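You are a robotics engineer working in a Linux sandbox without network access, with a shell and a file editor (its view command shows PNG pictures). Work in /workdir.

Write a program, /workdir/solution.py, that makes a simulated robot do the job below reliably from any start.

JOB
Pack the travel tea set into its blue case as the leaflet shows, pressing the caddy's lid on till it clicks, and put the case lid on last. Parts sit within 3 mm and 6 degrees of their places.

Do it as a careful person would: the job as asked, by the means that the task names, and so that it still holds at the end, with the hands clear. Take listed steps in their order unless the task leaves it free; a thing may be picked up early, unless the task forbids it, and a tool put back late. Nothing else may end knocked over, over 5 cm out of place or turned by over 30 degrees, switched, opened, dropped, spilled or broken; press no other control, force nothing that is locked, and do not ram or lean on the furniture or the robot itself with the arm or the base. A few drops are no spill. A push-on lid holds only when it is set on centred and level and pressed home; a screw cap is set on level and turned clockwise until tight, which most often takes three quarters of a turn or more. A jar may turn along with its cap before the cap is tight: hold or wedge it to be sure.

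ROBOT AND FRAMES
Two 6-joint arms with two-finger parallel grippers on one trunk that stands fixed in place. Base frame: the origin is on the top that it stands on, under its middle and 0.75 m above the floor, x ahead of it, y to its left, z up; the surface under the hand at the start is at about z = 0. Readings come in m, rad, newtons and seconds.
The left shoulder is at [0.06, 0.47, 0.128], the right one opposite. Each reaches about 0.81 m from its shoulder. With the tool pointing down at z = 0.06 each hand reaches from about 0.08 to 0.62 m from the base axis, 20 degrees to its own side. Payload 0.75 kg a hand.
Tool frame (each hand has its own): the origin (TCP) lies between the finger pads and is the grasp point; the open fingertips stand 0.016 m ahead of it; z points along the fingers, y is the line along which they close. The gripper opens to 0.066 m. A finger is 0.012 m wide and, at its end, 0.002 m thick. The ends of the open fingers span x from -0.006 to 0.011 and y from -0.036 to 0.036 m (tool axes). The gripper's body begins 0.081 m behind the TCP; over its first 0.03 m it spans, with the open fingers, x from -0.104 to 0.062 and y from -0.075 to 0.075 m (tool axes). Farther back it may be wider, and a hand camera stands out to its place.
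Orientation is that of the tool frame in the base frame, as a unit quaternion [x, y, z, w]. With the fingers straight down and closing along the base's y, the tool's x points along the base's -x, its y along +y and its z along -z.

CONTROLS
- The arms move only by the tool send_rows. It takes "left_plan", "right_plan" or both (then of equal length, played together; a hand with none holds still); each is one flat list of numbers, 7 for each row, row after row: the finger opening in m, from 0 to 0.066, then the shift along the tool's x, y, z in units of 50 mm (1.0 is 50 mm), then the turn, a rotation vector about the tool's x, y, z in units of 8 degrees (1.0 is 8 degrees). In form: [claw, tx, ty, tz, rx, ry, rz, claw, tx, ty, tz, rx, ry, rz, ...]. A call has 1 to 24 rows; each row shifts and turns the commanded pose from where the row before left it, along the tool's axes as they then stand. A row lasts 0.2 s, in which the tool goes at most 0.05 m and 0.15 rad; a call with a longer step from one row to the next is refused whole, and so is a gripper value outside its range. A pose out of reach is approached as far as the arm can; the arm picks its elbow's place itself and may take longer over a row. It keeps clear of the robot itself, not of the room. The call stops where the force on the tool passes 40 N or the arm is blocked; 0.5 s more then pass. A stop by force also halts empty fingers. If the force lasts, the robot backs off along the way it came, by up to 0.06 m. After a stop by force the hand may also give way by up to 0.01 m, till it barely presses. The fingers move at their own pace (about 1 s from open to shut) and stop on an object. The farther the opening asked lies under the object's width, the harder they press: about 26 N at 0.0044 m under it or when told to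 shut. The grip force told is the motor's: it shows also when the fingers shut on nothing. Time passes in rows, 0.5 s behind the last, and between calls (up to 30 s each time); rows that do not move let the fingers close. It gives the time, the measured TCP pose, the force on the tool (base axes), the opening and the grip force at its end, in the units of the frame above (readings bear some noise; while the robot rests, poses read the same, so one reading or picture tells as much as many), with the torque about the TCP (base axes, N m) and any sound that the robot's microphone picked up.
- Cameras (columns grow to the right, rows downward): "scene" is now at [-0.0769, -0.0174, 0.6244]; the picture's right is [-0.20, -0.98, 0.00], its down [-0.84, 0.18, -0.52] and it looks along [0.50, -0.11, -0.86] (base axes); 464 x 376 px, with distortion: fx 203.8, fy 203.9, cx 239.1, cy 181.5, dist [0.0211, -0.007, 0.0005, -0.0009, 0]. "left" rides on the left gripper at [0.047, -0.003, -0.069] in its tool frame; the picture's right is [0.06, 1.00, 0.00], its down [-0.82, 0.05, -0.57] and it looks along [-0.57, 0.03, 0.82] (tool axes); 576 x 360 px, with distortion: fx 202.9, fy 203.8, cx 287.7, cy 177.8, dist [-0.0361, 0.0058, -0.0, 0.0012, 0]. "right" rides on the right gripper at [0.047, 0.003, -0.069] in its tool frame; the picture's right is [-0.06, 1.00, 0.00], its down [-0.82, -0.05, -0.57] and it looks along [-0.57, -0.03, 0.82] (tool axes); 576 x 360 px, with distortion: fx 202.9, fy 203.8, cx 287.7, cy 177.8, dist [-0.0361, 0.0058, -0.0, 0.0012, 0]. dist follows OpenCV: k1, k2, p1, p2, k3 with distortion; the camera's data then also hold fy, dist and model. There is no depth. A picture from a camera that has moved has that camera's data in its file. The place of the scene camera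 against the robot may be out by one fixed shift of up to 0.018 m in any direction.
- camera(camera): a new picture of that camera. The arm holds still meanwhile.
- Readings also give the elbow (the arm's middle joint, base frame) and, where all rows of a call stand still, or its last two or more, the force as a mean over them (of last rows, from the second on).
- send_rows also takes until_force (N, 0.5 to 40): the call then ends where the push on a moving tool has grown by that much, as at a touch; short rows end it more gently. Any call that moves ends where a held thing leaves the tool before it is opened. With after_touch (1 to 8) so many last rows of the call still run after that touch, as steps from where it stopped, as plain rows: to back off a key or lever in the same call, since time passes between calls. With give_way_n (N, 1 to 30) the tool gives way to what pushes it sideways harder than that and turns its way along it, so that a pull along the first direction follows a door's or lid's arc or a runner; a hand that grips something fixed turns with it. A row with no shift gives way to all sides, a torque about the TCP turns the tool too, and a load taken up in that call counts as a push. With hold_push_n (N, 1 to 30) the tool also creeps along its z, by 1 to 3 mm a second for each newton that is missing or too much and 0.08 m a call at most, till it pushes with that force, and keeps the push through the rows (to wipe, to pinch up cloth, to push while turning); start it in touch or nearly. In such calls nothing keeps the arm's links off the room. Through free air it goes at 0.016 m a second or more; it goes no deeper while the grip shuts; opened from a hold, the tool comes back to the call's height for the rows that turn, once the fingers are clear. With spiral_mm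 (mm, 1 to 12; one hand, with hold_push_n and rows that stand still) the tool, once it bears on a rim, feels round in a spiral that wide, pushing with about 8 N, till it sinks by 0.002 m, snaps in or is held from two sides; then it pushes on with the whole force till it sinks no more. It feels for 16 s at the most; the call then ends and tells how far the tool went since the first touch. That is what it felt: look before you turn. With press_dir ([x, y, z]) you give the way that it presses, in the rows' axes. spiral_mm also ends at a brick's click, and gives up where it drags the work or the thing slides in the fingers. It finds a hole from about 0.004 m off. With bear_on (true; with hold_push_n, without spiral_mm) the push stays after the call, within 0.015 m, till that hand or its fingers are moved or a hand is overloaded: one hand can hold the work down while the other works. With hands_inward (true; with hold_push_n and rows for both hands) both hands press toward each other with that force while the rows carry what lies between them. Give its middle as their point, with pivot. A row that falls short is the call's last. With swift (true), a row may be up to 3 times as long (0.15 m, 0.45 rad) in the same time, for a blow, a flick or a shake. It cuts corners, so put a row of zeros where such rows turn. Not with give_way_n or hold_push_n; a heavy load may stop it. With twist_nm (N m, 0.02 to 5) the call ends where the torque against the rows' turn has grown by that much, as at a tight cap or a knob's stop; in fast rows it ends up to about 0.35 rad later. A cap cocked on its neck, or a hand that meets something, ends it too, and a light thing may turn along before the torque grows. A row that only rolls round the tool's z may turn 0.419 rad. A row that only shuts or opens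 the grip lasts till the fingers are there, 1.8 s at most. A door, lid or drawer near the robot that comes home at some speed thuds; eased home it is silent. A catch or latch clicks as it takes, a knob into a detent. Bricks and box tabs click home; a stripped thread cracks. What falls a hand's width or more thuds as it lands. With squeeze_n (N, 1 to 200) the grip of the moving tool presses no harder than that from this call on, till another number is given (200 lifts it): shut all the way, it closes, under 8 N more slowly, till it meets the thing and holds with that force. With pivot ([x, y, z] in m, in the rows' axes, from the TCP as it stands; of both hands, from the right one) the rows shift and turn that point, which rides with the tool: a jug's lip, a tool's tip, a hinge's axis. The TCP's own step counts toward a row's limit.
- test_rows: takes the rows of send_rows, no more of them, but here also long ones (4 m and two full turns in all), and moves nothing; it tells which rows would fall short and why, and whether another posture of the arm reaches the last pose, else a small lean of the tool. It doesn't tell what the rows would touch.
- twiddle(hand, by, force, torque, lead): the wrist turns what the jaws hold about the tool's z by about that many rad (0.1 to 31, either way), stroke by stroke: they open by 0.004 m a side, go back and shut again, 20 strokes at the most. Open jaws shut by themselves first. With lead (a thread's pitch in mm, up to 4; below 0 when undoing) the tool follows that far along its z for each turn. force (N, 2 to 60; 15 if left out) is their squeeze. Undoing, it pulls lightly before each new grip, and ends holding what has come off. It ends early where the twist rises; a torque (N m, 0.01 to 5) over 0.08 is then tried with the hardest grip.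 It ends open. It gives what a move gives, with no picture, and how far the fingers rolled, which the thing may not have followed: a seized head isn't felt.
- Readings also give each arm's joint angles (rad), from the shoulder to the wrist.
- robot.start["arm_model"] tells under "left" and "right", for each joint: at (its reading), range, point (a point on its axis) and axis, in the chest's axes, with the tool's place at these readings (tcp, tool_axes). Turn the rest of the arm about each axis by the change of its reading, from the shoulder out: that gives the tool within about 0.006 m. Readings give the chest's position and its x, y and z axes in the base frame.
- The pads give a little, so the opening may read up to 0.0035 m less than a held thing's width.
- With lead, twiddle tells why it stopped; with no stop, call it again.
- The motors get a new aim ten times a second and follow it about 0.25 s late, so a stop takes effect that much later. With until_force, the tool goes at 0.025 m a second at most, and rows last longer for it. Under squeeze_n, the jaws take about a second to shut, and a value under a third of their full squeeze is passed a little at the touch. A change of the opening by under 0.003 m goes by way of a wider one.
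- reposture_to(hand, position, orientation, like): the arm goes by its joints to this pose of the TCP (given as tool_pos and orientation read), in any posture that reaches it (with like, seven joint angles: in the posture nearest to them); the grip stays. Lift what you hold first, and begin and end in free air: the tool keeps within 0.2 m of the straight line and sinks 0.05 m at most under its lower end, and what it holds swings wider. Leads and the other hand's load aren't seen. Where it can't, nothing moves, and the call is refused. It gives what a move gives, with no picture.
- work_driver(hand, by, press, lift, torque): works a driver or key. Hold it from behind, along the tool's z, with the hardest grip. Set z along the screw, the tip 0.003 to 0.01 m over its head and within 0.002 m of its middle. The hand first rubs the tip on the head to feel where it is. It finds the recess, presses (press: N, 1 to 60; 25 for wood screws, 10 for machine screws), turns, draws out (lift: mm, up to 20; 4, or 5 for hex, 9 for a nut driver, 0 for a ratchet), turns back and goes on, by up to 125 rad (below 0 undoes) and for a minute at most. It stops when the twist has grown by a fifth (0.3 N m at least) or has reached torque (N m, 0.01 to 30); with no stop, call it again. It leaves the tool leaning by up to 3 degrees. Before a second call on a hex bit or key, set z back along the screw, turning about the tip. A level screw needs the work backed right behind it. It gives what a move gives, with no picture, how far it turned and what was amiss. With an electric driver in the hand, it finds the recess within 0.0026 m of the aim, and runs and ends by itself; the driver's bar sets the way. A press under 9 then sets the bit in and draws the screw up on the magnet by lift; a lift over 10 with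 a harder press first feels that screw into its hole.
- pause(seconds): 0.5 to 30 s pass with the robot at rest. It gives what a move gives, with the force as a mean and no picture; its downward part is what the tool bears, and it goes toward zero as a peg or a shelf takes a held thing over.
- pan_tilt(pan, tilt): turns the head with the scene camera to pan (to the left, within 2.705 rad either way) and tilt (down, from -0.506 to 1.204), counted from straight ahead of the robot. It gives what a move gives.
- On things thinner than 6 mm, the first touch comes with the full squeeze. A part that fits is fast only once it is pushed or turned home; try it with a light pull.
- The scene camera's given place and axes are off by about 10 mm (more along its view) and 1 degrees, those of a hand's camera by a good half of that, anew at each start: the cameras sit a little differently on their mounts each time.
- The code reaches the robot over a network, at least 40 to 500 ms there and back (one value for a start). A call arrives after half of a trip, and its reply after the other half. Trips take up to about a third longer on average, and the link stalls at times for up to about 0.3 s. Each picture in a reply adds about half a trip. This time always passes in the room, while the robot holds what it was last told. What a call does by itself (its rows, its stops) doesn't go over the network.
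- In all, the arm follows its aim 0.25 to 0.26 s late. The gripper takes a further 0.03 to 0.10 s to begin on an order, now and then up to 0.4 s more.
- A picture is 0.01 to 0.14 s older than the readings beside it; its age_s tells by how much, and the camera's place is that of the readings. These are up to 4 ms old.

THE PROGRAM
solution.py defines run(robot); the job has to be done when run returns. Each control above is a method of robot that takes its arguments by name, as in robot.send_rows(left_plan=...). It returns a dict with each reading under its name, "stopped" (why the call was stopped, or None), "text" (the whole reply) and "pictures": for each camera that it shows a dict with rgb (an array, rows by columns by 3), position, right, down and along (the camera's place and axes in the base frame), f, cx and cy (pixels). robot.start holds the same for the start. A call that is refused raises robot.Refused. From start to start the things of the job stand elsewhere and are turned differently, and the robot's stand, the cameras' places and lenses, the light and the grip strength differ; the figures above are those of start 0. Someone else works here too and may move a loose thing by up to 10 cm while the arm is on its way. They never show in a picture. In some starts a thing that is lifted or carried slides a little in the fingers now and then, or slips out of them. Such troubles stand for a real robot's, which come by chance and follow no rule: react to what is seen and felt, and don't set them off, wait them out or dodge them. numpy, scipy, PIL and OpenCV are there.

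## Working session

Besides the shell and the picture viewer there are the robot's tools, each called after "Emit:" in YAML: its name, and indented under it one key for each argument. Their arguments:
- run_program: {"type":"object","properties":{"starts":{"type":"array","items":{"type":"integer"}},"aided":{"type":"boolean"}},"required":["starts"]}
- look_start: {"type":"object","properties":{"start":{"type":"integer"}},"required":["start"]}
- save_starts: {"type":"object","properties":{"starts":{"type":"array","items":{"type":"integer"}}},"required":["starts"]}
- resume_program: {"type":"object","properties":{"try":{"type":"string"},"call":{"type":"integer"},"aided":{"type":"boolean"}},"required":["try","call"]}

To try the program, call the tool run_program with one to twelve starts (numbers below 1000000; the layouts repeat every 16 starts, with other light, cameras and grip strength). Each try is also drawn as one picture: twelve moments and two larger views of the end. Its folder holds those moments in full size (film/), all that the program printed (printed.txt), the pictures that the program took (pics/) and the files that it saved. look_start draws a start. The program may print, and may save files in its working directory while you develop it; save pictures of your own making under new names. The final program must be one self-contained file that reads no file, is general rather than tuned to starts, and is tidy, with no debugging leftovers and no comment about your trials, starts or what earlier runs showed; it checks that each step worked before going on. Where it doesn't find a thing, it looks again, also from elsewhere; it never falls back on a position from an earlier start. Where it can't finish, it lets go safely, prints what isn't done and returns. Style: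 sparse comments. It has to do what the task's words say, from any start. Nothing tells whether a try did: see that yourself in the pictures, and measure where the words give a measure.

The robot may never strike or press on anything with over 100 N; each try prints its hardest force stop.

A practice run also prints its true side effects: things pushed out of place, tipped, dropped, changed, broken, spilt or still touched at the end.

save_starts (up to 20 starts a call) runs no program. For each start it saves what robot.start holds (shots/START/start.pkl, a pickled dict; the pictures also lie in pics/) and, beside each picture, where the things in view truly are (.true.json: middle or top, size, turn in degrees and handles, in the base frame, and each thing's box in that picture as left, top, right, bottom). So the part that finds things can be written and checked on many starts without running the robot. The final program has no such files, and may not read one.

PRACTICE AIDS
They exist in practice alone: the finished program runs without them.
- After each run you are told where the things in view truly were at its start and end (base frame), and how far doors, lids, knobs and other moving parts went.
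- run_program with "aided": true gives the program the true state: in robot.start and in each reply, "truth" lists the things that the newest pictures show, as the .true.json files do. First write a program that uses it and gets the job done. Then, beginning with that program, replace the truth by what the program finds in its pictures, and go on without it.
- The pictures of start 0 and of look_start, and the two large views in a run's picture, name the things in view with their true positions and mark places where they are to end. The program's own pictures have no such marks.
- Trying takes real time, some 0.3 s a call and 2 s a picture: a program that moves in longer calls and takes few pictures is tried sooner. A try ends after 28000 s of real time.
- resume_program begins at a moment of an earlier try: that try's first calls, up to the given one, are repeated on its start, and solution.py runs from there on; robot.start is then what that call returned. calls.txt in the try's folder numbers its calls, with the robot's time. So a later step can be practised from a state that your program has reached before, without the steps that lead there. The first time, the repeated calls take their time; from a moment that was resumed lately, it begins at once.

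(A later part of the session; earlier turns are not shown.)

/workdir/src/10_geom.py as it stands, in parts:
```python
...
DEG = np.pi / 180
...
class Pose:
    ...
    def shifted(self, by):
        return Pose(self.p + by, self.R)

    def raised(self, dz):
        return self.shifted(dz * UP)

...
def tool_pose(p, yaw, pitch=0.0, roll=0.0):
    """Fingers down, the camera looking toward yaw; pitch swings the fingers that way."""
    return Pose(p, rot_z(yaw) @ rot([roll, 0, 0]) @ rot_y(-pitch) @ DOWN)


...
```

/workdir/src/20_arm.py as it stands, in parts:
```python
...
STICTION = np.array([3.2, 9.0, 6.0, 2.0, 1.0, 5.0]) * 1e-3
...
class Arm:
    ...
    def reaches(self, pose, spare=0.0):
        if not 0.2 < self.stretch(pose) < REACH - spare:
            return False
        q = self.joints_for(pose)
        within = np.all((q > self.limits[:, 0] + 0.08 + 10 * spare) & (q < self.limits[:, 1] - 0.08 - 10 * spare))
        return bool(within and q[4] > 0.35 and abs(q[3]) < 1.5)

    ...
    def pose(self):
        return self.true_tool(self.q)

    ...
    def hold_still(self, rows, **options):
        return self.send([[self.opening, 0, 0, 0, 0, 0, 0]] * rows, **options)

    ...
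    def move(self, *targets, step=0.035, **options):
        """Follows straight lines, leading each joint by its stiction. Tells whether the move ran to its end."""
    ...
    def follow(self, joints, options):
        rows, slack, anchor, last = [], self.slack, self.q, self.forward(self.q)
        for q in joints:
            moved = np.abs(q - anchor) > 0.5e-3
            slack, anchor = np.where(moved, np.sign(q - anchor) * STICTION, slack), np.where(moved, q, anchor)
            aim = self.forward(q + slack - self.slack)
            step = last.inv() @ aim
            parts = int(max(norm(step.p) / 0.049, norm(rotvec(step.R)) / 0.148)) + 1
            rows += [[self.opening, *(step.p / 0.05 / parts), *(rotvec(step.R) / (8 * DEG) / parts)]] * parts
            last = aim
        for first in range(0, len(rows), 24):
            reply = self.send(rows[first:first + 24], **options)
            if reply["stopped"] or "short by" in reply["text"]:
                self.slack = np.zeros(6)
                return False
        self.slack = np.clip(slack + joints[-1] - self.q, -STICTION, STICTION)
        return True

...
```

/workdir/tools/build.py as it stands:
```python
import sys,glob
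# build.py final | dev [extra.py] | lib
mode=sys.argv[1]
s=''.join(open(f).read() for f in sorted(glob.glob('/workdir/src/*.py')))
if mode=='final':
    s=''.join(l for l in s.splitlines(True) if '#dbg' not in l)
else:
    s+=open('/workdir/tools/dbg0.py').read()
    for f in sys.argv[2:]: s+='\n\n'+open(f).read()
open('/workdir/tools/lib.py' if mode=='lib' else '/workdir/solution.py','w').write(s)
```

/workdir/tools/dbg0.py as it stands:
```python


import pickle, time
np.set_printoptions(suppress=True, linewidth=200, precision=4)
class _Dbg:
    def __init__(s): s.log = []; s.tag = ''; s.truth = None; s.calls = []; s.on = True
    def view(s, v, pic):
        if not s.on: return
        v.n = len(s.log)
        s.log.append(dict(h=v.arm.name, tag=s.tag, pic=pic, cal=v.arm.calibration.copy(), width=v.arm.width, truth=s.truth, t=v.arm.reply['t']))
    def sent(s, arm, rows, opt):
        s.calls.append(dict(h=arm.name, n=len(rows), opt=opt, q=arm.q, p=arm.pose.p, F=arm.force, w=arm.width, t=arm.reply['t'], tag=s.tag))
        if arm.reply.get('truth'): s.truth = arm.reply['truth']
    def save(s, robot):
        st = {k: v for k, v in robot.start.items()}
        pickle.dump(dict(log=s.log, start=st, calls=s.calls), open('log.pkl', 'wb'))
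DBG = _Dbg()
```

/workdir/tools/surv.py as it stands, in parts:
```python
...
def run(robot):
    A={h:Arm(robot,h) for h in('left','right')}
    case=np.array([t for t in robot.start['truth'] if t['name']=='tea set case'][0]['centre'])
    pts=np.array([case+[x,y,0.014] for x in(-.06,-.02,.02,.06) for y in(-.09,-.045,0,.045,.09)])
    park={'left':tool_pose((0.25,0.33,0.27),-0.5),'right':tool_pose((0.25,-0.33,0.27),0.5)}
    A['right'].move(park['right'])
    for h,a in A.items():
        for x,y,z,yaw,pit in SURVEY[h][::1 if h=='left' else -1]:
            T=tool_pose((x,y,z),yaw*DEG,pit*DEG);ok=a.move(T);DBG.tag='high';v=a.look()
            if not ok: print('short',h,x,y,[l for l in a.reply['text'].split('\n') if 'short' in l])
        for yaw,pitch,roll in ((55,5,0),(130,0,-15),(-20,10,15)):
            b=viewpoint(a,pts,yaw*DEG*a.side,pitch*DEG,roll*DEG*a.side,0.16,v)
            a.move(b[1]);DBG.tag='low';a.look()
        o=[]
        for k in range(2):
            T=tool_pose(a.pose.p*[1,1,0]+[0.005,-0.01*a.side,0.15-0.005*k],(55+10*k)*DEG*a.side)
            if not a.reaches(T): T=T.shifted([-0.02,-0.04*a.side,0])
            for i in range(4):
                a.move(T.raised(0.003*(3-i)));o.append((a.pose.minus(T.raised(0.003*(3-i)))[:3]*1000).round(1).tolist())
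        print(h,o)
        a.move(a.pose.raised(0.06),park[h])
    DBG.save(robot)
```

```bash
cd /workdir; python3 - <<'E'
s=open('src/20_arm.py').read()
s=s.replace("""        self.slack = np.clip(slack + joints[-1] - self.q, -STICTION, STICTION)
""","""        DBG.calls[-1].update(goal=joints[-1], lead=slack - self.slack, slack0=self.slack) #dbg
        self.slack = np.clip(slack + joints[-1] - self.q, -STICTION, STICTION)
""")
open('src/20_arm.py','w').write(s)
s=open('tools/surv.py').read()
a=s.index("        o=[]");b=s.index("        a.move(a.pose.raised(0.06)")
s=s[:a]+'''        rng=np.random.default_rng(int(abs(robot.start['left_tool_pos'][0])*1e4))
        for k in range(3):
            T=tool_pose(case*[1,1,0]+[rng.uniform(-.04,.03),-a.side*rng.uniform(.03,.07),0.105+0.03*(a.side>0)],rng.uniform(30,80)*DEG*a.side)
            if not a.reaches(T.raised(0.03)): T=T.shifted([-0.02,-0.04*a.side,0])
            DBG.tag='big';a.move(T.raised(0.03),T.raised(0.015))
            for i in range(5):
                DBG.tag='glide';a.move(T.raised(0.003*(4-i)))
                if k==1: DBG.tag='still';a.hold_still(1)
'''+s[b:]
open('tools/surv.py','w').write(s)
E
python3 tools/build.py dev tools/surv.py
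```

```text
(no output)
```

Emit:
run_program:
  starts: [16,36,53,71,88,105,122,139,156,173,190,207]
  aided: true

```text
start 16: the program crashed; ended at 57 s after 39 calls; force stops 0; side effects: none; picture: runs/009_start16/film.png
truly, at the start (base frame, m): green tea cup middle [0.225, 0.119, 0.029], turned -165.0 degrees; green tea cup middle [0.095, 0.165, 0.02], turned 20.0 degrees; green tea cup middle [0.162, 0.027, 0.029], turned 161.0 degrees; green tea cup middle [0.378, 0.29, 0.02], turned 39.0 degrees; green travel teapot middle [0.385, 0.198, 0.037], turned -90.0 degrees; steel tea strainer middle [0.385, 0.125, 0.033], turned -90.0 degrees; green teapot lid middle [0.3, 0.205, 0.023], turned -90.0 degrees; red tea caddy middle [0.413, -0.193, 0.04], turned 172.0 degrees; blue case lid middle [0.255, -0.351, 0.069], turned 149.0 degrees; gold caddy lid middle [0.212, -0.078, 0.017], turned -132.0 degrees; tea set case middle [0.35, -0.04, 0.023], turned -90.0 degrees; tea set work board middle [0.3, -0.07, 0.005], turned -90.0 degrees; tea set leaflet middle [0.552, -0.06, 0.133], turned -90.0 degrees; wooden bead middle [0.243, 0.28, 0.021], turned 10.0 degrees; wooden bead middle [0.251, 0.293, 0.021], turned 135.0 degrees; wooden bead middle [0.229, 0.287, 0.021], turned -14.0 degrees
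truly, at the end (base frame, m): green tea cup middle [0.225, 0.119, 0.029], turned -165.0 degrees; green tea cup middle [0.095, 0.165, 0.02], turned 20.0 degrees; green tea cup middle [0.162, 0.027, 0.029], turned 161.0 degrees; green tea cup middle [0.378, 0.29, 0.02], turned 39.0 degrees; green travel teapot middle [0.385, 0.198, 0.037], turned -90.0 degrees; steel tea strainer middle [0.385, 0.125, 0.033], turned -90.0 degrees; green teapot lid middle [0.3, 0.205, 0.023], turned -90.0 degrees; red tea caddy middle [0.413, -0.193, 0.04], turned 172.0 degrees; blue case lid middle [0.255, -0.351, 0.069], turned 149.0 degrees; gold caddy lid middle [0.212, -0.078, 0.017], turned -132.0 degrees; tea set case middle [0.35, -0.04, 0.023], turned -90.0 degrees; tea set work board middle [0.3, -0.07, 0.005], turned -90.0 degrees; tea set leaflet middle [0.552, -0.06, 0.133], turned -90.0 degrees; scribble pad middle [0.245, -0.5, 0.004], turned -98.0 degrees; wooden bead middle [0.186, 0.308, 0.021], turned -90.0 degrees; case lid middle [0.234, 0.331, 0.029], turned to -0.0 degrees (shut 0.0, open 170.0)
truly, parts that move: upper notebook cover turns from 0 (shut) to 178 (open) degrees: -0 at the start, -0 to -0 on the way, -0 at the end; case lid turns from 0 (shut) to 170 (open) degrees: -0 at the start, -0 to -0 on the way, -0 at the end
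Traceback (most recent call last):
  File "solution.py", line 361, in run
    a.move(a.pose.raised(0.06),park[h])
    ~~~~~~^^^^^^^^^^^^^^^^^^^^^^^^^^^^^
  File "solution.py", line 275, in move
    raise Trouble(f"the {self.name} arm can't reach {target.p.round(3)}")
<run_path>.Trouble: the left arm can't reach [ 0.342 -0.008  0.165]

start 36: the program ran to its end; ended at 100 s after 79 calls; force stops 0; side effects: none; picture: runs/009_start36/film.png
truly, at the start (base frame, m): green tea cup middle [0.315, 0.119, 0.029], turned 88.0 degrees; green tea cup middle [0.215, 0.125, 0.029], turned -90.0 degrees; green tea cup middle [0.223, 0.024, 0.029], turned 83.0 degrees; green tea cup middle [0.278, 0.182, 0.029], turned -16.0 degrees; green travel teapot middle [0.398, 0.239, 0.037], turned 2.0 degrees; steel tea strainer middle [0.378, 0.157, 0.033], turned 176.0 degrees; green teapot lid middle [0.138, 0.155, 0.018], turned -72.0 degrees; red tea caddy middle [0.202, -0.108, 0.04], turned -74.0 degrees; blue case lid middle [0.256, -0.358, 0.069], turned 121.0 degrees; gold caddy lid middle [0.083, -0.092, 0.008], turned -88.0 degrees; tea set case middle [0.35, -0.04, 0.023], turned -90.0 degrees; tea set work board middle [0.3, -0.07, 0.005], turned -90.0 degrees; wooden bead middle [0.243, 0.28, 0.021], turned 10.0 degrees; tea set leaflet middle [0.552, -0.06, 0.133], turned -90.0 degrees; wooden bead middle [0.251, 0.293, 0.021], turned 135.0 degrees; wooden bead middle [0.229, 0.287, 0.021], turned -14.0 degrees
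truly, at the end (base frame, m): green tea cup middle [0.315, 0.119, 0.029], turned 88.0 degrees; green tea cup middle [0.215, 0.125, 0.029], turned -90.0 degrees; green tea cup middle [0.223, 0.024, 0.029], turned 83.0 degrees; green tea cup middle [0.278, 0.182, 0.029], turned -16.0 degrees; green travel teapot middle [0.398, 0.239, 0.037], turned 2.0 degrees; steel tea strainer middle [0.378, 0.157, 0.033], turned 176.0 degrees; green teapot lid middle [0.138, 0.155, 0.018], turned -72.0 degrees; red tea caddy middle [0.202, -0.108, 0.04], turned -74.0 degrees; blue case lid middle [0.256, -0.358, 0.069], turned 121.0 degrees; gold caddy lid middle [0.083, -0.092, 0.008], turned -88.0 degrees; case lid middle [0.234, 0.331, 0.029], turned to -0.0 degrees (shut 0.0, open 170.0); wooden bead middle [0.228, 0.321, 0.021], turned -150.0 degrees; wooden bead middle [0.238, 0.3, 0.021], turned 109.0 degrees; wooden bead middle [0.223, 0.307, 0.021], turned 85.0 degrees; wooden bead middle [0.209, 0.314, 0.021], turned 60.0 degrees; bead case middle [0.234, 0.331, 0.021], turned -117.0 degrees
truly, parts that move: upper notebook cover turns from 0 (shut) to 178 (open) degrees: -0 at the start, -0 to -0 on the way, -0 at the end; case lid turns from 0 (shut) to 170 (open) degrees: -0 at the start, -0 to -0 on the way, -0 at the end

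start 53: the program crashed; ended at 94 s after 78 calls; force stops 0; side effects: none; picture: runs/009_start53/film.png
truly, at the start (base frame, m): green tea cup middle [0.269, 0.261, 0.029], turned -95.0 degrees; green tea cup middle [0.268, 0.188, 0.029], turned 159.0 degrees; green tea cup middle [0.166, 0.119, 0.029], turned -135.0 degrees; green tea cup middle [0.136, 0.255, 0.024], turned 44.0 degrees; green travel teapot middle [0.385, 0.248, 0.037], turned -90.0 degrees; steel tea strainer middle [0.385, 0.175, 0.033], turned -90.0 degrees; green teapot lid middle [0.141, 0.035, 0.019], turned -123.0 degrees; red tea caddy middle [0.407, -0.191, 0.04], turned -128.0 degrees; blue case lid middle [0.214, -0.191, 0.069], turned 0.0 degrees; gold caddy lid middle [0.125, -0.06, 0.008], turned -166.0 degrees; tea set case middle [0.35, 0.01, 0.023], turned -90.0 degrees; tea set work board middle [0.3, -0.02, 0.005], turned -90.0 degrees; tea set leaflet middle [0.552, -0.01, 0.133], turned -90.0 degrees; wooden bead middle [0.243, 0.33, 0.021], turned 10.0 degrees; wooden bead middle [0.251, 0.343, 0.021], turned 135.0 degrees; wooden bead middle [0.229, 0.337, 0.021], turned -14.0 degrees
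truly, at the end (base frame, m): green tea cup middle [0.269, 0.261, 0.029], turned -95.0 degrees; green tea cup middle [0.268, 0.188, 0.029], turned 159.0 degrees; green tea cup middle [0.166, 0.119, 0.029], turned -135.0 degrees; green tea cup middle [0.136, 0.255, 0.024], turned 44.0 degrees; green travel teapot middle [0.385, 0.248, 0.037], turned -90.0 degrees; steel tea strainer middle [0.385, 0.175, 0.033], turned -90.0 degrees; green teapot lid middle [0.141, 0.035, 0.019], turned -123.0 degrees; red tea caddy middle [0.407, -0.191, 0.04], turned -128.0 degrees; blue case lid middle [0.214, -0.191, 0.069], turned 0.0 degrees; gold caddy lid middle [0.125, -0.06, 0.008], turned -166.0 degrees; tea set case middle [0.35, 0.01, 0.023], turned -90.0 degrees; tea set work board middle [0.3, -0.02, 0.005], turned -90.0 degrees; tea set leaflet middle [0.552, -0.01, 0.133], turned -90.0 degrees; case lid middle [0.234, 0.381, 0.029], turned to -0.0 degrees (shut 0.0, open 170.0); bead case middle [0.234, 0.381, 0.021], turned -117.0 degrees; upper notebook cover middle [0.287, 0.413, 0.014], turned to -0.0 degrees (shut 0.0, open 178.0)
truly, parts that move: case lid turns from 0 (shut) to 170 (open) degrees: -0 at the start, -0 to -0 on the way, -0 at the end; upper notebook cover turns from 0 (shut) to 178 (open) degrees: -0 at the start, -0 to -0 on the way, -0 at the end; lower notebook cover turns from 0 (shut) to 178 (open) degrees: -0 at the start, -0 to -0 on the way, -0 at the end
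Traceback (most recent call last):
  File "solution.py", line 361, in run
    a.move(a.pose.raised(0.06),park[h])
    ~~~~~~^^^^^^^^^^^^^^^^^^^^^^^^^^^^^
  File "solution.py", line 275, in move
    raise Trouble(f"the {self.name} arm can't reach {target.p.round(3)}")
<run_path>.Trouble: the right arm can't reach [ 0.361 -0.02   0.194]

start 71: the program crashed; ended at 44 s after 39 calls; force stops 0; side effects: none; picture: runs/009_start71/film.png
truly, at the start (base frame, m): green tea cup middle [0.284, 0.2, 0.029], turned -142.0 degrees; green tea cup middle [0.134, -0.175, 0.024], turned 118.0 degrees; green tea cup middle [0.214, 0.101, 0.029], turned 13.0 degrees; green tea cup middle [0.11, 0.225, 0.02], turned 144.0 degrees; green travel teapot middle [0.4, 0.211, 0.037], turned 57.0 degrees; steel tea strainer middle [0.375, 0.114, 0.033], turned -99.0 degrees; green teapot lid middle [0.142, -0.003, 0.019], turned -160.0 degrees; red tea caddy middle [0.233, -0.091, 0.04], turned -61.0 degrees; blue case lid middle [0.312, -0.311, 0.069], turned -36.0 degrees; gold caddy lid middle [0.132, 0.142, 0.008], turned 91.0 degrees; tea set case middle [0.35, -0.04, 0.023], turned -90.0 degrees; tea set work board middle [0.3, -0.07, 0.005], turned -90.0 degrees; tea set leaflet middle [0.552, -0.06, 0.133], turned -90.0 degrees; wooden bead middle [0.243, 0.28, 0.021], turned 10.0 degrees; wooden bead middle [0.251, 0.293, 0.021], turned 135.0 degrees; wooden bead middle [0.229, 0.287, 0.021], turned -14.0 degrees
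truly, at the end (base frame, m): green tea cup middle [0.284, 0.2, 0.029], turned -142.0 degrees; green tea cup middle [0.134, -0.175, 0.024], turned 118.0 degrees; green tea cup middle [0.214, 0.101, 0.029], turned 13.0 degrees; green tea cup middle [0.11, 0.225, 0.02], turned 144.0 degrees; green travel teapot middle [0.4, 0.211, 0.037], turned 57.0 degrees; steel tea strainer middle [0.375, 0.114, 0.033], turned -99.0 degrees; green teapot lid middle [0.142, -0.003, 0.019], turned -160.0 degrees; red tea caddy middle [0.233, -0.091, 0.04], turned -61.0 degrees; blue case lid middle [0.312, -0.311, 0.069], turned -36.0 degrees; gold caddy lid middle [0.132, 0.142, 0.008], turned 91.0 degrees; tea set case middle [0.35, -0.04, 0.023], turned -90.0 degrees; tea set work board middle [0.3, -0.07, 0.005], turned -90.0 degrees; tea set leaflet middle [0.552, -0.06, 0.133], turned -90.0 degrees; wooden bead middle [0.243, 0.28, 0.021], turned 10.0 degrees; wooden bead middle [0.251, 0.293, 0.021], turned 135.0 degrees; scribble pad middle [0.245, -0.5, 0.004], turned -98.0 degrees
truly, parts that move: upper notebook cover turns from 0 (shut) to 178 (open) degrees: -0 at the start, -0 to -0 on the way, -0 at the end; case lid turns from 0 (shut) to 170 (open) degrees: -0 at the start, -0 to -0 on the way, -0 at the end
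Traceback (most recent call last):
  File "solution.py", line 361, in run
    a.move(a.pose.raised(0.06),park[h])
    ~~~~~~^^^^^^^^^^^^^^^^^^^^^^^^^^^^^
  File "solution.py", line 275, in move
    raise Trouble(f"the {self.name} arm can't reach {target.p.round(3)}")
<run_path>.Trouble: the left arm can't reach [ 0.352 -0.004  0.164]

start 88: the program ran to its end; ended at 90 s after 79 calls; force stops 0; side effects: none; picture: runs/009_start88/film.png
truly, at the start (base frame, m): green tea cup middle [0.346, 0.329, 0.02], turned -34.0 degrees; green tea cup middle [0.144, 0.055, 0.026], turned -12.0 degrees; green tea cup middle [0.215, 0.095, 0.029], turned -90.0 degrees; green tea cup middle [0.14, -0.045, 0.025], turned -117.0 degrees; green travel teapot middle [0.385, 0.248, 0.037], turned -90.0 degrees; steel tea strainer middle [0.385, 0.175, 0.033], turned -90.0 degrees; green teapot lid middle [0.281, 0.184, 0.023], turned -154.0 degrees; red tea caddy middle [0.103, 0.197, 0.022], turned -98.0 degrees; blue case lid middle [0.298, -0.269, 0.069], turned 112.0 degrees; gold caddy lid middle [0.223, 0.013, 0.017], turned 115.0 degrees; tea set case middle [0.35, 0.01, 0.023], turned -90.0 degrees; tea set work board middle [0.3, -0.02, 0.005], turned -90.0 degrees; tea set leaflet middle [0.552, -0.01, 0.133], turned -90.0 degrees; wooden bead middle [0.243, 0.33, 0.021], turned 10.0 degrees; wooden bead middle [0.251, 0.343, 0.021], turned 135.0 degrees; wooden bead middle [0.257, 0.357, 0.021], turned -100.0 degrees
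truly, at the end (base frame, m): green tea cup middle [0.346, 0.329, 0.02], turned -34.0 degrees; green tea cup middle [0.144, 0.055, 0.026], turned -12.0 degrees; green tea cup middle [0.215, 0.095, 0.029], turned -90.0 degrees; green tea cup middle [0.14, -0.045, 0.025], turned -117.0 degrees; green travel teapot middle [0.385, 0.248, 0.037], turned -90.0 degrees; steel tea strainer middle [0.385, 0.175, 0.033], turned -90.0 degrees; green teapot lid middle [0.281, 0.184, 0.023], turned -154.0 degrees; red tea caddy middle [0.103, 0.197, 0.022], turned -98.0 degrees; blue case lid middle [0.298, -0.269, 0.069], turned 112.0 degrees; gold caddy lid middle [0.223, 0.013, 0.017], turned 115.0 degrees; case lid middle [0.234, 0.381, 0.029], turned to -0.0 degrees (shut 0.0, open 170.0); wooden bead middle [0.209, 0.364, 0.021], turned 60.0 degrees; bead case middle [0.234, 0.381, 0.021], turned -117.0 degrees; wooden bead middle [0.2, 0.385, 0.021], turned 160.0 degrees; upper notebook cover middle [0.287, 0.413, 0.014], turned to -0.0 degrees (shut 0.0, open 178.0); notebook middle [0.287, 0.413, 0.01], turned -72.0 degrees
truly, parts that move: case lid turns from 0 (shut) to 170 (open) degrees: -0 at the start, -0 to -0 on the way, -0 at the end; upper notebook cover turns from 0 (shut) to 178 (open) degrees: -0 at the start, -0 to -0 on the way, -0 at the end; lower notebook cover turns from 0 (shut) to 178 (open) degrees: -0 at the start, -0 to -0 on the way, -0 at the end

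start 105: the program ran to its end; ended at 100 s after 79 calls; force stops 0; side effects: none; picture: runs/009_start105/film.png
truly, at the start (base frame, m): green tea cup middle [0.143, 0.214, 0.026], turned -51.0 degrees; green tea cup middle [0.101, -0.113, 0.02], turned 9.0 degrees; green tea cup middle [0.217, -0.07, 0.029], turned -111.0 degrees; green tea cup middle [0.266, 0.128, 0.029], turned -98.0 degrees; green travel teapot middle [0.385, 0.198, 0.037], turned -90.0 degrees; steel tea strainer middle [0.385, 0.125, 0.033], turned -90.0 degrees; green teapot lid middle [0.3, 0.205, 0.023], turned -90.0 degrees; red tea caddy middle [0.128, 0.1, 0.031], turned -103.0 degrees; blue case lid middle [0.317, -0.302, 0.069], turned -79.0 degrees; gold caddy lid middle [0.141, -0.038, 0.013], turned 29.0 degrees; tea set case middle [0.35, -0.04, 0.023], turned -90.0 degrees; tea set work board middle [0.3, -0.07, 0.005], turned -90.0 degrees; wooden bead middle [0.243, 0.28, 0.021], turned 10.0 degrees; wooden bead middle [0.251, 0.293, 0.021], turned 135.0 degrees; wooden bead middle [0.229, 0.287, 0.021], turned -14.0 degrees; wooden bead middle [0.257, 0.307, 0.021], turned -100.0 degrees
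truly, at the end (base frame, m): green tea cup middle [0.143, 0.214, 0.026], turned -51.0 degrees; green tea cup middle [0.101, -0.113, 0.02], turned 9.0 degrees; green tea cup middle [0.217, -0.07, 0.029], turned -111.0 degrees; green tea cup middle [0.266, 0.128, 0.029], turned -98.0 degrees; green travel teapot middle [0.385, 0.198, 0.037], turned -90.0 degrees; steel tea strainer middle [0.385, 0.125, 0.033], turned -90.0 degrees; green teapot lid middle [0.3, 0.205, 0.023], turned -90.0 degrees; red tea caddy middle [0.128, 0.1, 0.031], turned -103.0 degrees; blue case lid middle [0.317, -0.302, 0.069], turned -79.0 degrees; gold caddy lid middle [0.141, -0.038, 0.013], turned 29.0 degrees; case lid middle [0.234, 0.331, 0.029], turned to -0.0 degrees (shut 0.0, open 170.0); wooden bead middle [0.228, 0.321, 0.021], turned -150.0 degrees; wooden bead middle [0.214, 0.328, 0.021], turned -175.0 degrees; wooden bead middle [0.223, 0.307, 0.021], turned 85.0 degrees; wooden bead middle [0.238, 0.3, 0.021], turned 109.0 degrees; wooden bead middle [0.209, 0.314, 0.021], turned 60.0 degrees
truly, parts that move: upper notebook cover turns from 0 (shut) to 178 (open) degrees: -0 at the start, -0 to -0 on the way, -0 at the end; case lid turns from 0 (shut) to 170 (open) degrees: -0 at the start, -0 to -0 on the way, -0 at the end; lower notebook cover turns from 0 (shut) to 178 (open) degrees: -0 at the start, -0 to -0 on the way, -0 at the end

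start 122: the program crashed; ended at 51 s after 39 calls; force stops 0; side effects: none; picture: runs/009_start122/film.png
truly, at the start (base frame, m): green tea cup middle [0.157, 0.164, 0.029], turned -66.0 degrees; green tea cup middle [0.201, 0.085, 0.029], turned -23.0 degrees; green tea cup middle [0.089, -0.131, 0.02], turned -22.0 degrees; green tea cup middle [0.29, 0.101, 0.029], turned 31.0 degrees; green travel teapot middle [0.377, 0.207, 0.036], turned -84.0 degrees; steel tea strainer middle [0.385, 0.075, 0.033], turned -90.0 degrees; green teapot lid middle [0.22, -0.01, 0.023], turned 134.0 degrees; red tea caddy middle [0.128, 0.079, 0.031], turned -71.0 degrees; blue case lid middle [0.291, -0.42, 0.069], turned -173.0 degrees; gold caddy lid middle [0.118, -0.031, 0.008], turned -143.0 degrees; wooden bead middle [0.243, 0.23, 0.021], turned 10.0 degrees; wooden bead middle [0.251, 0.243, 0.021], turned 135.0 degrees; wooden bead middle [0.257, 0.257, 0.021], turned -100.0 degrees; tea set case middle [0.35, -0.09, 0.023], turned -90.0 degrees; wooden bead middle [0.238, 0.25, 0.021], turned 109.0 degrees; wooden bead middle [0.242, 0.264, 0.021], turned -125.0 degrees
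truly, at the end (base frame, m): green tea cup middle [0.157, 0.164, 0.029], turned -66.0 degrees; green tea cup middle [0.201, 0.085, 0.029], turned -23.0 degrees; green tea cup middle [0.089, -0.131, 0.02], turned -22.0 degrees; green tea cup middle [0.29, 0.101, 0.029], turned 31.0 degrees; green travel teapot middle [0.377, 0.207, 0.036], turned -84.0 degrees; steel tea strainer middle [0.385, 0.075, 0.033], turned -90.0 degrees; green teapot lid middle [0.22, -0.01, 0.023], turned 134.0 degrees; red tea caddy middle [0.128, 0.079, 0.031], turned -71.0 degrees; blue case lid middle [0.291, -0.42, 0.069], turned -173.0 degrees; gold caddy lid middle [0.118, -0.031, 0.008], turned -143.0 degrees; tea set case middle [0.35, -0.09, 0.023], turned -90.0 degrees; tea set work board middle [0.3, -0.12, 0.005], turned -90.0 degrees; tea set leaflet middle [0.552, -0.11, 0.133], turned -90.0 degrees; wooden bead middle [0.243, 0.23, 0.021], turned 10.0 degrees; wooden bead middle [0.229, 0.237, 0.021], turned -14.0 degrees; wooden bead middle [0.238, 0.25, 0.021], turned 109.0 degrees
truly, parts that move: upper notebook cover turns from 0 (shut) to 178 (open) degrees: -0 at the start, -0 to -0 on the way, -0 at the end; case lid turns from 0 (shut) to 170 (open) degrees: -0 at the start, -0 to -0 on the way, -0 at the end
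Traceback (most recent call last):
  File "solution.py", line 361, in run
    a.move(a.pose.raised(0.06),park[h])
    ~~~~~~^^^^^^^^^^^^^^^^^^^^^^^^^^^^^
  File "solution.py", line 275, in move
    raise Trouble(f"the {self.name} arm can't reach {target.p.round(3)}")
<run_path>.Trouble: the left arm can't reach [ 0.353 -0.009  0.161]

start 139: the program ran to its end; ended at 106 s after 79 calls; force stops 0; side effects: none; picture: runs/009_start139/film.png
truly, at the start (base frame, m): green tea cup middle [0.125, -0.015, 0.02], turned 39.0 degrees; green tea cup middle [0.127, 0.239, 0.02], turned 108.0 degrees; green tea cup middle [0.2, -0.013, 0.029], turned -100.0 degrees; green tea cup middle [0.364, 0.334, 0.02], turned -45.0 degrees; green travel teapot middle [0.251, 0.223, 0.037], turned 159.0 degrees; steel tea strainer middle [0.401, 0.191, 0.033], turned -68.0 degrees; green teapot lid middle [0.141, 0.092, 0.019], turned 103.0 degrees; red tea caddy middle [0.346, -0.144, 0.04], turned 127.0 degrees; blue case lid middle [0.311, -0.312, 0.069], turned -30.0 degrees; gold caddy lid middle [0.142, -0.109, 0.013], turned 64.0 degrees; tea set case middle [0.35, 0.01, 0.023], turned -90.0 degrees; tea set work board middle [0.3, -0.02, 0.005], turned -90.0 degrees; tea set leaflet middle [0.552, -0.01, 0.133], turned -90.0 degrees; wooden bead middle [0.243, 0.33, 0.021], turned 10.0 degrees; wooden bead middle [0.251, 0.343, 0.021], turned 135.0 degrees; wooden bead middle [0.229, 0.337, 0.021], turned -14.0 degrees
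truly, at the end (base frame, m): green tea cup middle [0.125, -0.015, 0.02], turned 39.0 degrees; green tea cup middle [0.127, 0.239, 0.02], turned 108.0 degrees; green tea cup middle [0.2, -0.013, 0.029], turned -100.0 degrees; green tea cup middle [0.364, 0.334, 0.02], turned -45.0 degrees; green travel teapot middle [0.251, 0.223, 0.037], turned 159.0 degrees; steel tea strainer middle [0.401, 0.191, 0.033], turned -68.0 degrees; green teapot lid middle [0.141, 0.092, 0.019], turned 103.0 degrees; red tea caddy middle [0.346, -0.144, 0.04], turned 127.0 degrees; blue case lid middle [0.311, -0.312, 0.069], turned -30.0 degrees; gold caddy lid middle [0.142, -0.109, 0.013], turned 64.0 degrees; case lid middle [0.234, 0.381, 0.029], turned to -0.0 degrees (shut 0.0, open 170.0); bead case middle [0.234, 0.381, 0.021], turned -117.0 degrees; upper notebook cover middle [0.287, 0.413, 0.014], turned to -0.0 degrees (shut 0.0, open 178.0); notebook middle [0.287, 0.413, 0.01], turned -72.0 degrees; lower notebook cover middle [0.286, 0.411, 0.007], turned to -0.0 degrees (shut 0.0, open 178.0); notebook middle [0.286, 0.411, 0.003], turned -73.0 degrees
truly, parts that move: case lid turns from 0 (shut) to 170 (open) degrees: -0 at the start, -0 to -0 on the way, -0 at the end; upper notebook cover turns from 0 (shut) to 178 (open) degrees: -0 at the start, -0 to -0 on the way, -0 at the end; lower notebook cover turns from 0 (shut) to 178 (open) degrees: -0 at the start, -0 to -0 on the way, -0 at the end; binder clip lever turns from 0 (shut) to 38 (open) degrees: -0 at the start, -0 to -0 on the way, -0 at the end

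start 156: the program ran to its end; ended at 101 s after 79 calls; force stops 0; side effects: none; picture: runs/009_start156/film.png
truly, at the start (base frame, m): green tea cup middle [0.23, 0.195, 0.029], turned 35.0 degrees; green tea cup middle [0.141, 0.049, 0.025], turned -42.0 degrees; green tea cup middle [0.137, 0.133, 0.024], turned 58.0 degrees; green tea cup middle [0.359, 0.111, 0.029], turned 169.0 degrees; green travel teapot middle [0.456, 0.208, 0.035], turned 162.0 degrees; steel tea strainer middle [0.086, -0.095, 0.024], turned 9.0 degrees; green teapot lid middle [0.35, 0.258, 0.02], turned 168.0 degrees; red tea caddy middle [0.358, -0.205, 0.04], turned -13.0 degrees; blue case lid middle [0.316, -0.357, 0.069], turned 163.0 degrees; gold caddy lid middle [0.234, -0.103, 0.017], turned -2.0 degrees; tea set case middle [0.35, -0.04, 0.023], turned -90.0 degrees; wooden bead middle [0.251, 0.293, 0.021], turned 135.0 degrees; wooden bead middle [0.243, 0.28, 0.021], turned 10.0 degrees; wooden bead middle [0.257, 0.307, 0.021], turned -100.0 degrees; tea set work board middle [0.3, -0.07, 0.005], turned -90.0 degrees; wooden bead middle [0.238, 0.3, 0.021], turned 109.0 degrees
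truly, at the end (base frame, m): green tea cup middle [0.23, 0.195, 0.029], turned 35.0 degrees; green tea cup middle [0.141, 0.049, 0.025], turned -42.0 degrees; green tea cup middle [0.137, 0.133, 0.024], turned 58.0 degrees; green tea cup middle [0.359, 0.111, 0.029], turned 169.0 degrees; green travel teapot middle [0.456, 0.208, 0.035], turned 162.0 degrees; steel tea strainer middle [0.086, -0.095, 0.024], turned 9.0 degrees; green teapot lid middle [0.35, 0.258, 0.02], turned 168.0 degrees; red tea caddy middle [0.358, -0.205, 0.04], turned -13.0 degrees; blue case lid middle [0.316, -0.357, 0.069], turned 163.0 degrees; gold caddy lid middle [0.234, -0.103, 0.017], turned -2.0 degrees; case lid middle [0.234, 0.331, 0.029], turned to -0.0 degrees (shut 0.0, open 170.0); wooden bead middle [0.257, 0.307, 0.021], turned -100.0 degrees; wooden bead middle [0.223, 0.307, 0.021], turned 85.0 degrees; wooden bead middle [0.251, 0.293, 0.021], turned 135.0 degrees; bead case middle [0.234, 0.331, 0.021], turned -117.0 degrees; wooden bead middle [0.2, 0.335, 0.021], turned 160.0 degrees
truly, parts that move: upper notebook cover turns from 0 (shut) to 178 (open) degrees: -0 at the start, -0 to -0 on the way, -0 at the end; case lid turns from 0 (shut) to 170 (open) degrees: -0 at the start, -0 to -0 on the way, -0 at the end

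start 173: the program ran to its end; ended at 108 s after 79 calls; force stops 0; side effects: none; picture: runs/009_start173/film.png
truly, at the start (base frame, m): green tea cup middle [0.215, 0.205, 0.029], turned -90.0 degrees; green tea cup middle [0.167, 0.126, 0.029], turned -5.0 degrees; green tea cup middle [0.109, -0.085, 0.02], turned -165.0 degrees; green tea cup middle [0.099, 0.081, 0.02], turned 77.0 degrees; green travel teapot middle [0.385, 0.198, 0.037], turned -90.0 degrees; steel tea strainer middle [0.189, 0.023, 0.033], turned 9.0 degrees; green teapot lid middle [0.104, 0.204, 0.014], turned 143.0 degrees; red tea caddy middle [0.219, -0.121, 0.04], turned 176.0 degrees; blue case lid middle [0.295, -0.372, 0.069], turned 43.0 degrees; gold caddy lid middle [0.262, 0.127, 0.017], turned -120.0 degrees; tea set case middle [0.35, -0.04, 0.023], turned -90.0 degrees; tea set work board middle [0.3, -0.07, 0.005], turned -90.0 degrees; wooden bead middle [0.243, 0.28, 0.021], turned 10.0 degrees; tea set leaflet middle [0.552, -0.06, 0.133], turned -90.0 degrees; wooden bead middle [0.251, 0.293, 0.021], turned 135.0 degrees; wooden bead middle [0.257, 0.307, 0.021], turned -100.0 degrees
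truly, at the end (base frame, m): green tea cup middle [0.215, 0.205, 0.029], turned -90.0 degrees; green tea cup middle [0.167, 0.126, 0.029], turned -5.0 degrees; green tea cup middle [0.109, -0.085, 0.02], turned -165.0 degrees; green tea cup middle [0.099, 0.081, 0.02], turned 77.0 degrees; green travel teapot middle [0.385, 0.198, 0.037], turned -90.0 degrees; steel tea strainer middle [0.189, 0.023, 0.033], turned 9.0 degrees; green teapot lid middle [0.104, 0.204, 0.014], turned 143.0 degrees; red tea caddy middle [0.219, -0.121, 0.04], turned 176.0 degrees; blue case lid middle [0.295, -0.372, 0.069], turned 43.0 degrees; gold caddy lid middle [0.262, 0.127, 0.017], turned -120.0 degrees; case lid middle [0.234, 0.331, 0.029], turned to -0.0 degrees (shut 0.0, open 170.0); wooden bead middle [0.209, 0.314, 0.021], turned 60.0 degrees; bead case middle [0.234, 0.331, 0.021], turned -117.0 degrees; upper notebook cover middle [0.287, 0.363, 0.014], turned to -0.0 degrees (shut 0.0, open 178.0); notebook middle [0.287, 0.363, 0.01], turned -72.0 degrees; lower notebook cover middle [0.285, 0.361, 0.007], turned to -0.0 degrees (shut 0.0, open 178.0)
truly, parts that move: upper notebook cover turns from 0 (shut) to 178 (open) degrees: -0 at the start, -0 to -0 on the way, -0 at the end; case lid turns from 0 (shut) to 170 (open) degrees: -0 at the start, -0 to -0 on the way, -0 at the end; lower notebook cover turns from 0 (shut) to 178 (open) degrees: -0 at the start, -0 to -0 on the way, -0 at the end

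start 190: the program ran to its end; ended at 94 s after 79 calls; force stops 0; side effects: none; picture: runs/009_start190/film.png
truly, at the start (base frame, m): green tea cup middle [0.285, 0.198, 0.029], turned 56.0 degrees; green tea cup middle [0.215, 0.125, 0.029], turned -90.0 degrees; green tea cup middle [0.228, -0.048, 0.029], turned -132.0 degrees; green tea cup middle [0.134, 0.033, 0.024], turned 123.0 degrees; green travel teapot middle [0.38, 0.221, 0.037], turned -102.0 degrees; steel tea strainer middle [0.387, 0.113, 0.033], turned 81.0 degrees; green teapot lid middle [0.126, 0.124, 0.014], turned 85.0 degrees; red tea caddy middle [0.093, -0.127, 0.031], turned -74.0 degrees; blue case lid middle [0.27, -0.304, 0.069], turned 147.0 degrees; gold caddy lid middle [0.215, -0.12, 0.017], turned -90.0 degrees; tea set case middle [0.35, -0.04, 0.023], turned -90.0 degrees; tea set work board middle [0.3, -0.07, 0.005], turned -90.0 degrees; wooden bead middle [0.243, 0.28, 0.021], turned 10.0 degrees; wooden bead middle [0.251, 0.293, 0.021], turned 135.0 degrees; tea set leaflet middle [0.552, -0.06, 0.133], turned -90.0 degrees; wooden bead middle [0.257, 0.307, 0.021], turned -100.0 degrees
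truly, at the end (base frame, m): green tea cup middle [0.285, 0.198, 0.029], turned 56.0 degrees; green tea cup middle [0.215, 0.125, 0.029], turned -90.0 degrees; green tea cup middle [0.228, -0.048, 0.029], turned -132.0 degrees; green tea cup middle [0.134, 0.033, 0.024], turned 123.0 degrees; green travel teapot middle [0.38, 0.221, 0.037], turned -102.0 degrees; steel tea strainer middle [0.387, 0.113, 0.033], turned 81.0 degrees; green teapot lid middle [0.126, 0.124, 0.014], turned 85.0 degrees; red tea caddy middle [0.093, -0.127, 0.031], turned -74.0 degrees; blue case lid middle [0.27, -0.304, 0.069], turned 147.0 degrees; gold caddy lid middle [0.215, -0.12, 0.017], turned -90.0 degrees; case lid middle [0.234, 0.331, 0.029], turned to -0.0 degrees (shut 0.0, open 170.0); wooden bead middle [0.209, 0.314, 0.021], turned 60.0 degrees; bead case middle [0.234, 0.331, 0.021], turned -117.0 degrees; wooden bead middle [0.195, 0.321, 0.021], turned 35.0 degrees; wooden bead middle [0.186, 0.308, 0.021], turned -90.0 degrees; upper notebook cover middle [0.287, 0.363, 0.014], turned to -0.0 degrees (shut 0.0, open 178.0)
truly, parts that move: upper notebook cover turns from 0 (shut) to 178 (open) degrees: -0 at the start, -0 to -0 on the way, -0 at the end; case lid turns from 0 (shut) to 170 (open) degrees: -0 at the start, -0 to -0 on the way, -0 at the end

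start 207: the program ran to its end; ended at 96 s after 79 calls; force stops 0; side effects: none; picture: runs/009_start207/film.png
truly, at the start (base frame, m): green tea cup middle [0.126, 0.033, 0.02], turned 30.0 degrees; green tea cup middle [0.176, 0.138, 0.029], turned -37.0 degrees; green tea cup middle [0.215, 0.045, 0.029], turned -90.0 degrees; green tea cup middle [0.298, 0.106, 0.029], turned -93.0 degrees; green travel teapot middle [0.412, 0.215, 0.037], turned -110.0 degrees; steel tea strainer middle [0.385, 0.125, 0.033], turned -90.0 degrees; green teapot lid middle [0.3, 0.205, 0.023], turned -90.0 degrees; red tea caddy middle [0.215, -0.04, 0.04], turned -90.0 degrees; blue case lid middle [0.256, -0.301, 0.069], turned 1.0 degrees; gold caddy lid middle [0.158, -0.12, 0.017], turned -44.0 degrees; tea set case middle [0.35, -0.04, 0.023], turned -90.0 degrees; tea set work board middle [0.3, -0.07, 0.005], turned -90.0 degrees; blue jumbo whiteboard marker middle [0.489, 0.366, 0.043], turned -168.0 degrees; plastic spatula middle [0.479, 0.357, 0.033], turned -149.0 degrees; marker cap middle [0.531, 0.328, 0.045], turned -16.0 degrees; marker cap middle [0.479, 0.351, 0.017], turned -87.0 degrees
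truly, at the end (base frame, m): green tea cup middle [0.126, 0.033, 0.02], turned 30.0 degrees; green tea cup middle [0.176, 0.138, 0.029], turned -37.0 degrees; green tea cup middle [0.215, 0.045, 0.029], turned -90.0 degrees; green tea cup middle [0.298, 0.106, 0.029], turned -93.0 degrees; green travel teapot middle [0.412, 0.215, 0.037], turned -110.0 degrees; steel tea strainer middle [0.385, 0.125, 0.033], turned -90.0 degrees; green teapot lid middle [0.3, 0.205, 0.023], turned -90.0 degrees; red tea caddy middle [0.215, -0.04, 0.04], turned -90.0 degrees; blue case lid middle [0.256, -0.301, 0.069], turned 1.0 degrees; gold caddy lid middle [0.158, -0.12, 0.017], turned -44.0 degrees; case lid middle [0.234, 0.331, 0.029], turned to -0.0 degrees (shut 0.0, open 170.0); bead case middle [0.234, 0.331, 0.021], turned -117.0 degrees; wooden bead middle [0.2, 0.301, 0.021], turned -65.0 degrees; wooden bead middle [0.186, 0.308, 0.021], turned -90.0 degrees; upper notebook cover middle [0.287, 0.363, 0.014], turned to -0.0 degrees (shut 0.0, open 178.0); notebook middle [0.287, 0.363, 0.01], turned -72.0 degrees
truly, parts that move: upper notebook cover turns from 0 (shut) to 178 (open) degrees: -0 at the start, -0 to -0 on the way, -0 at the end; case lid turns from 0 (shut) to 170 (open) degrees: -0 at the start, -0 to -0 on the way, -0 at the end; lower notebook cover turns from 0 (shut) to 178 (open) degrees: -0 at the start, -0 to -0 on the way, -0 at the end
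```

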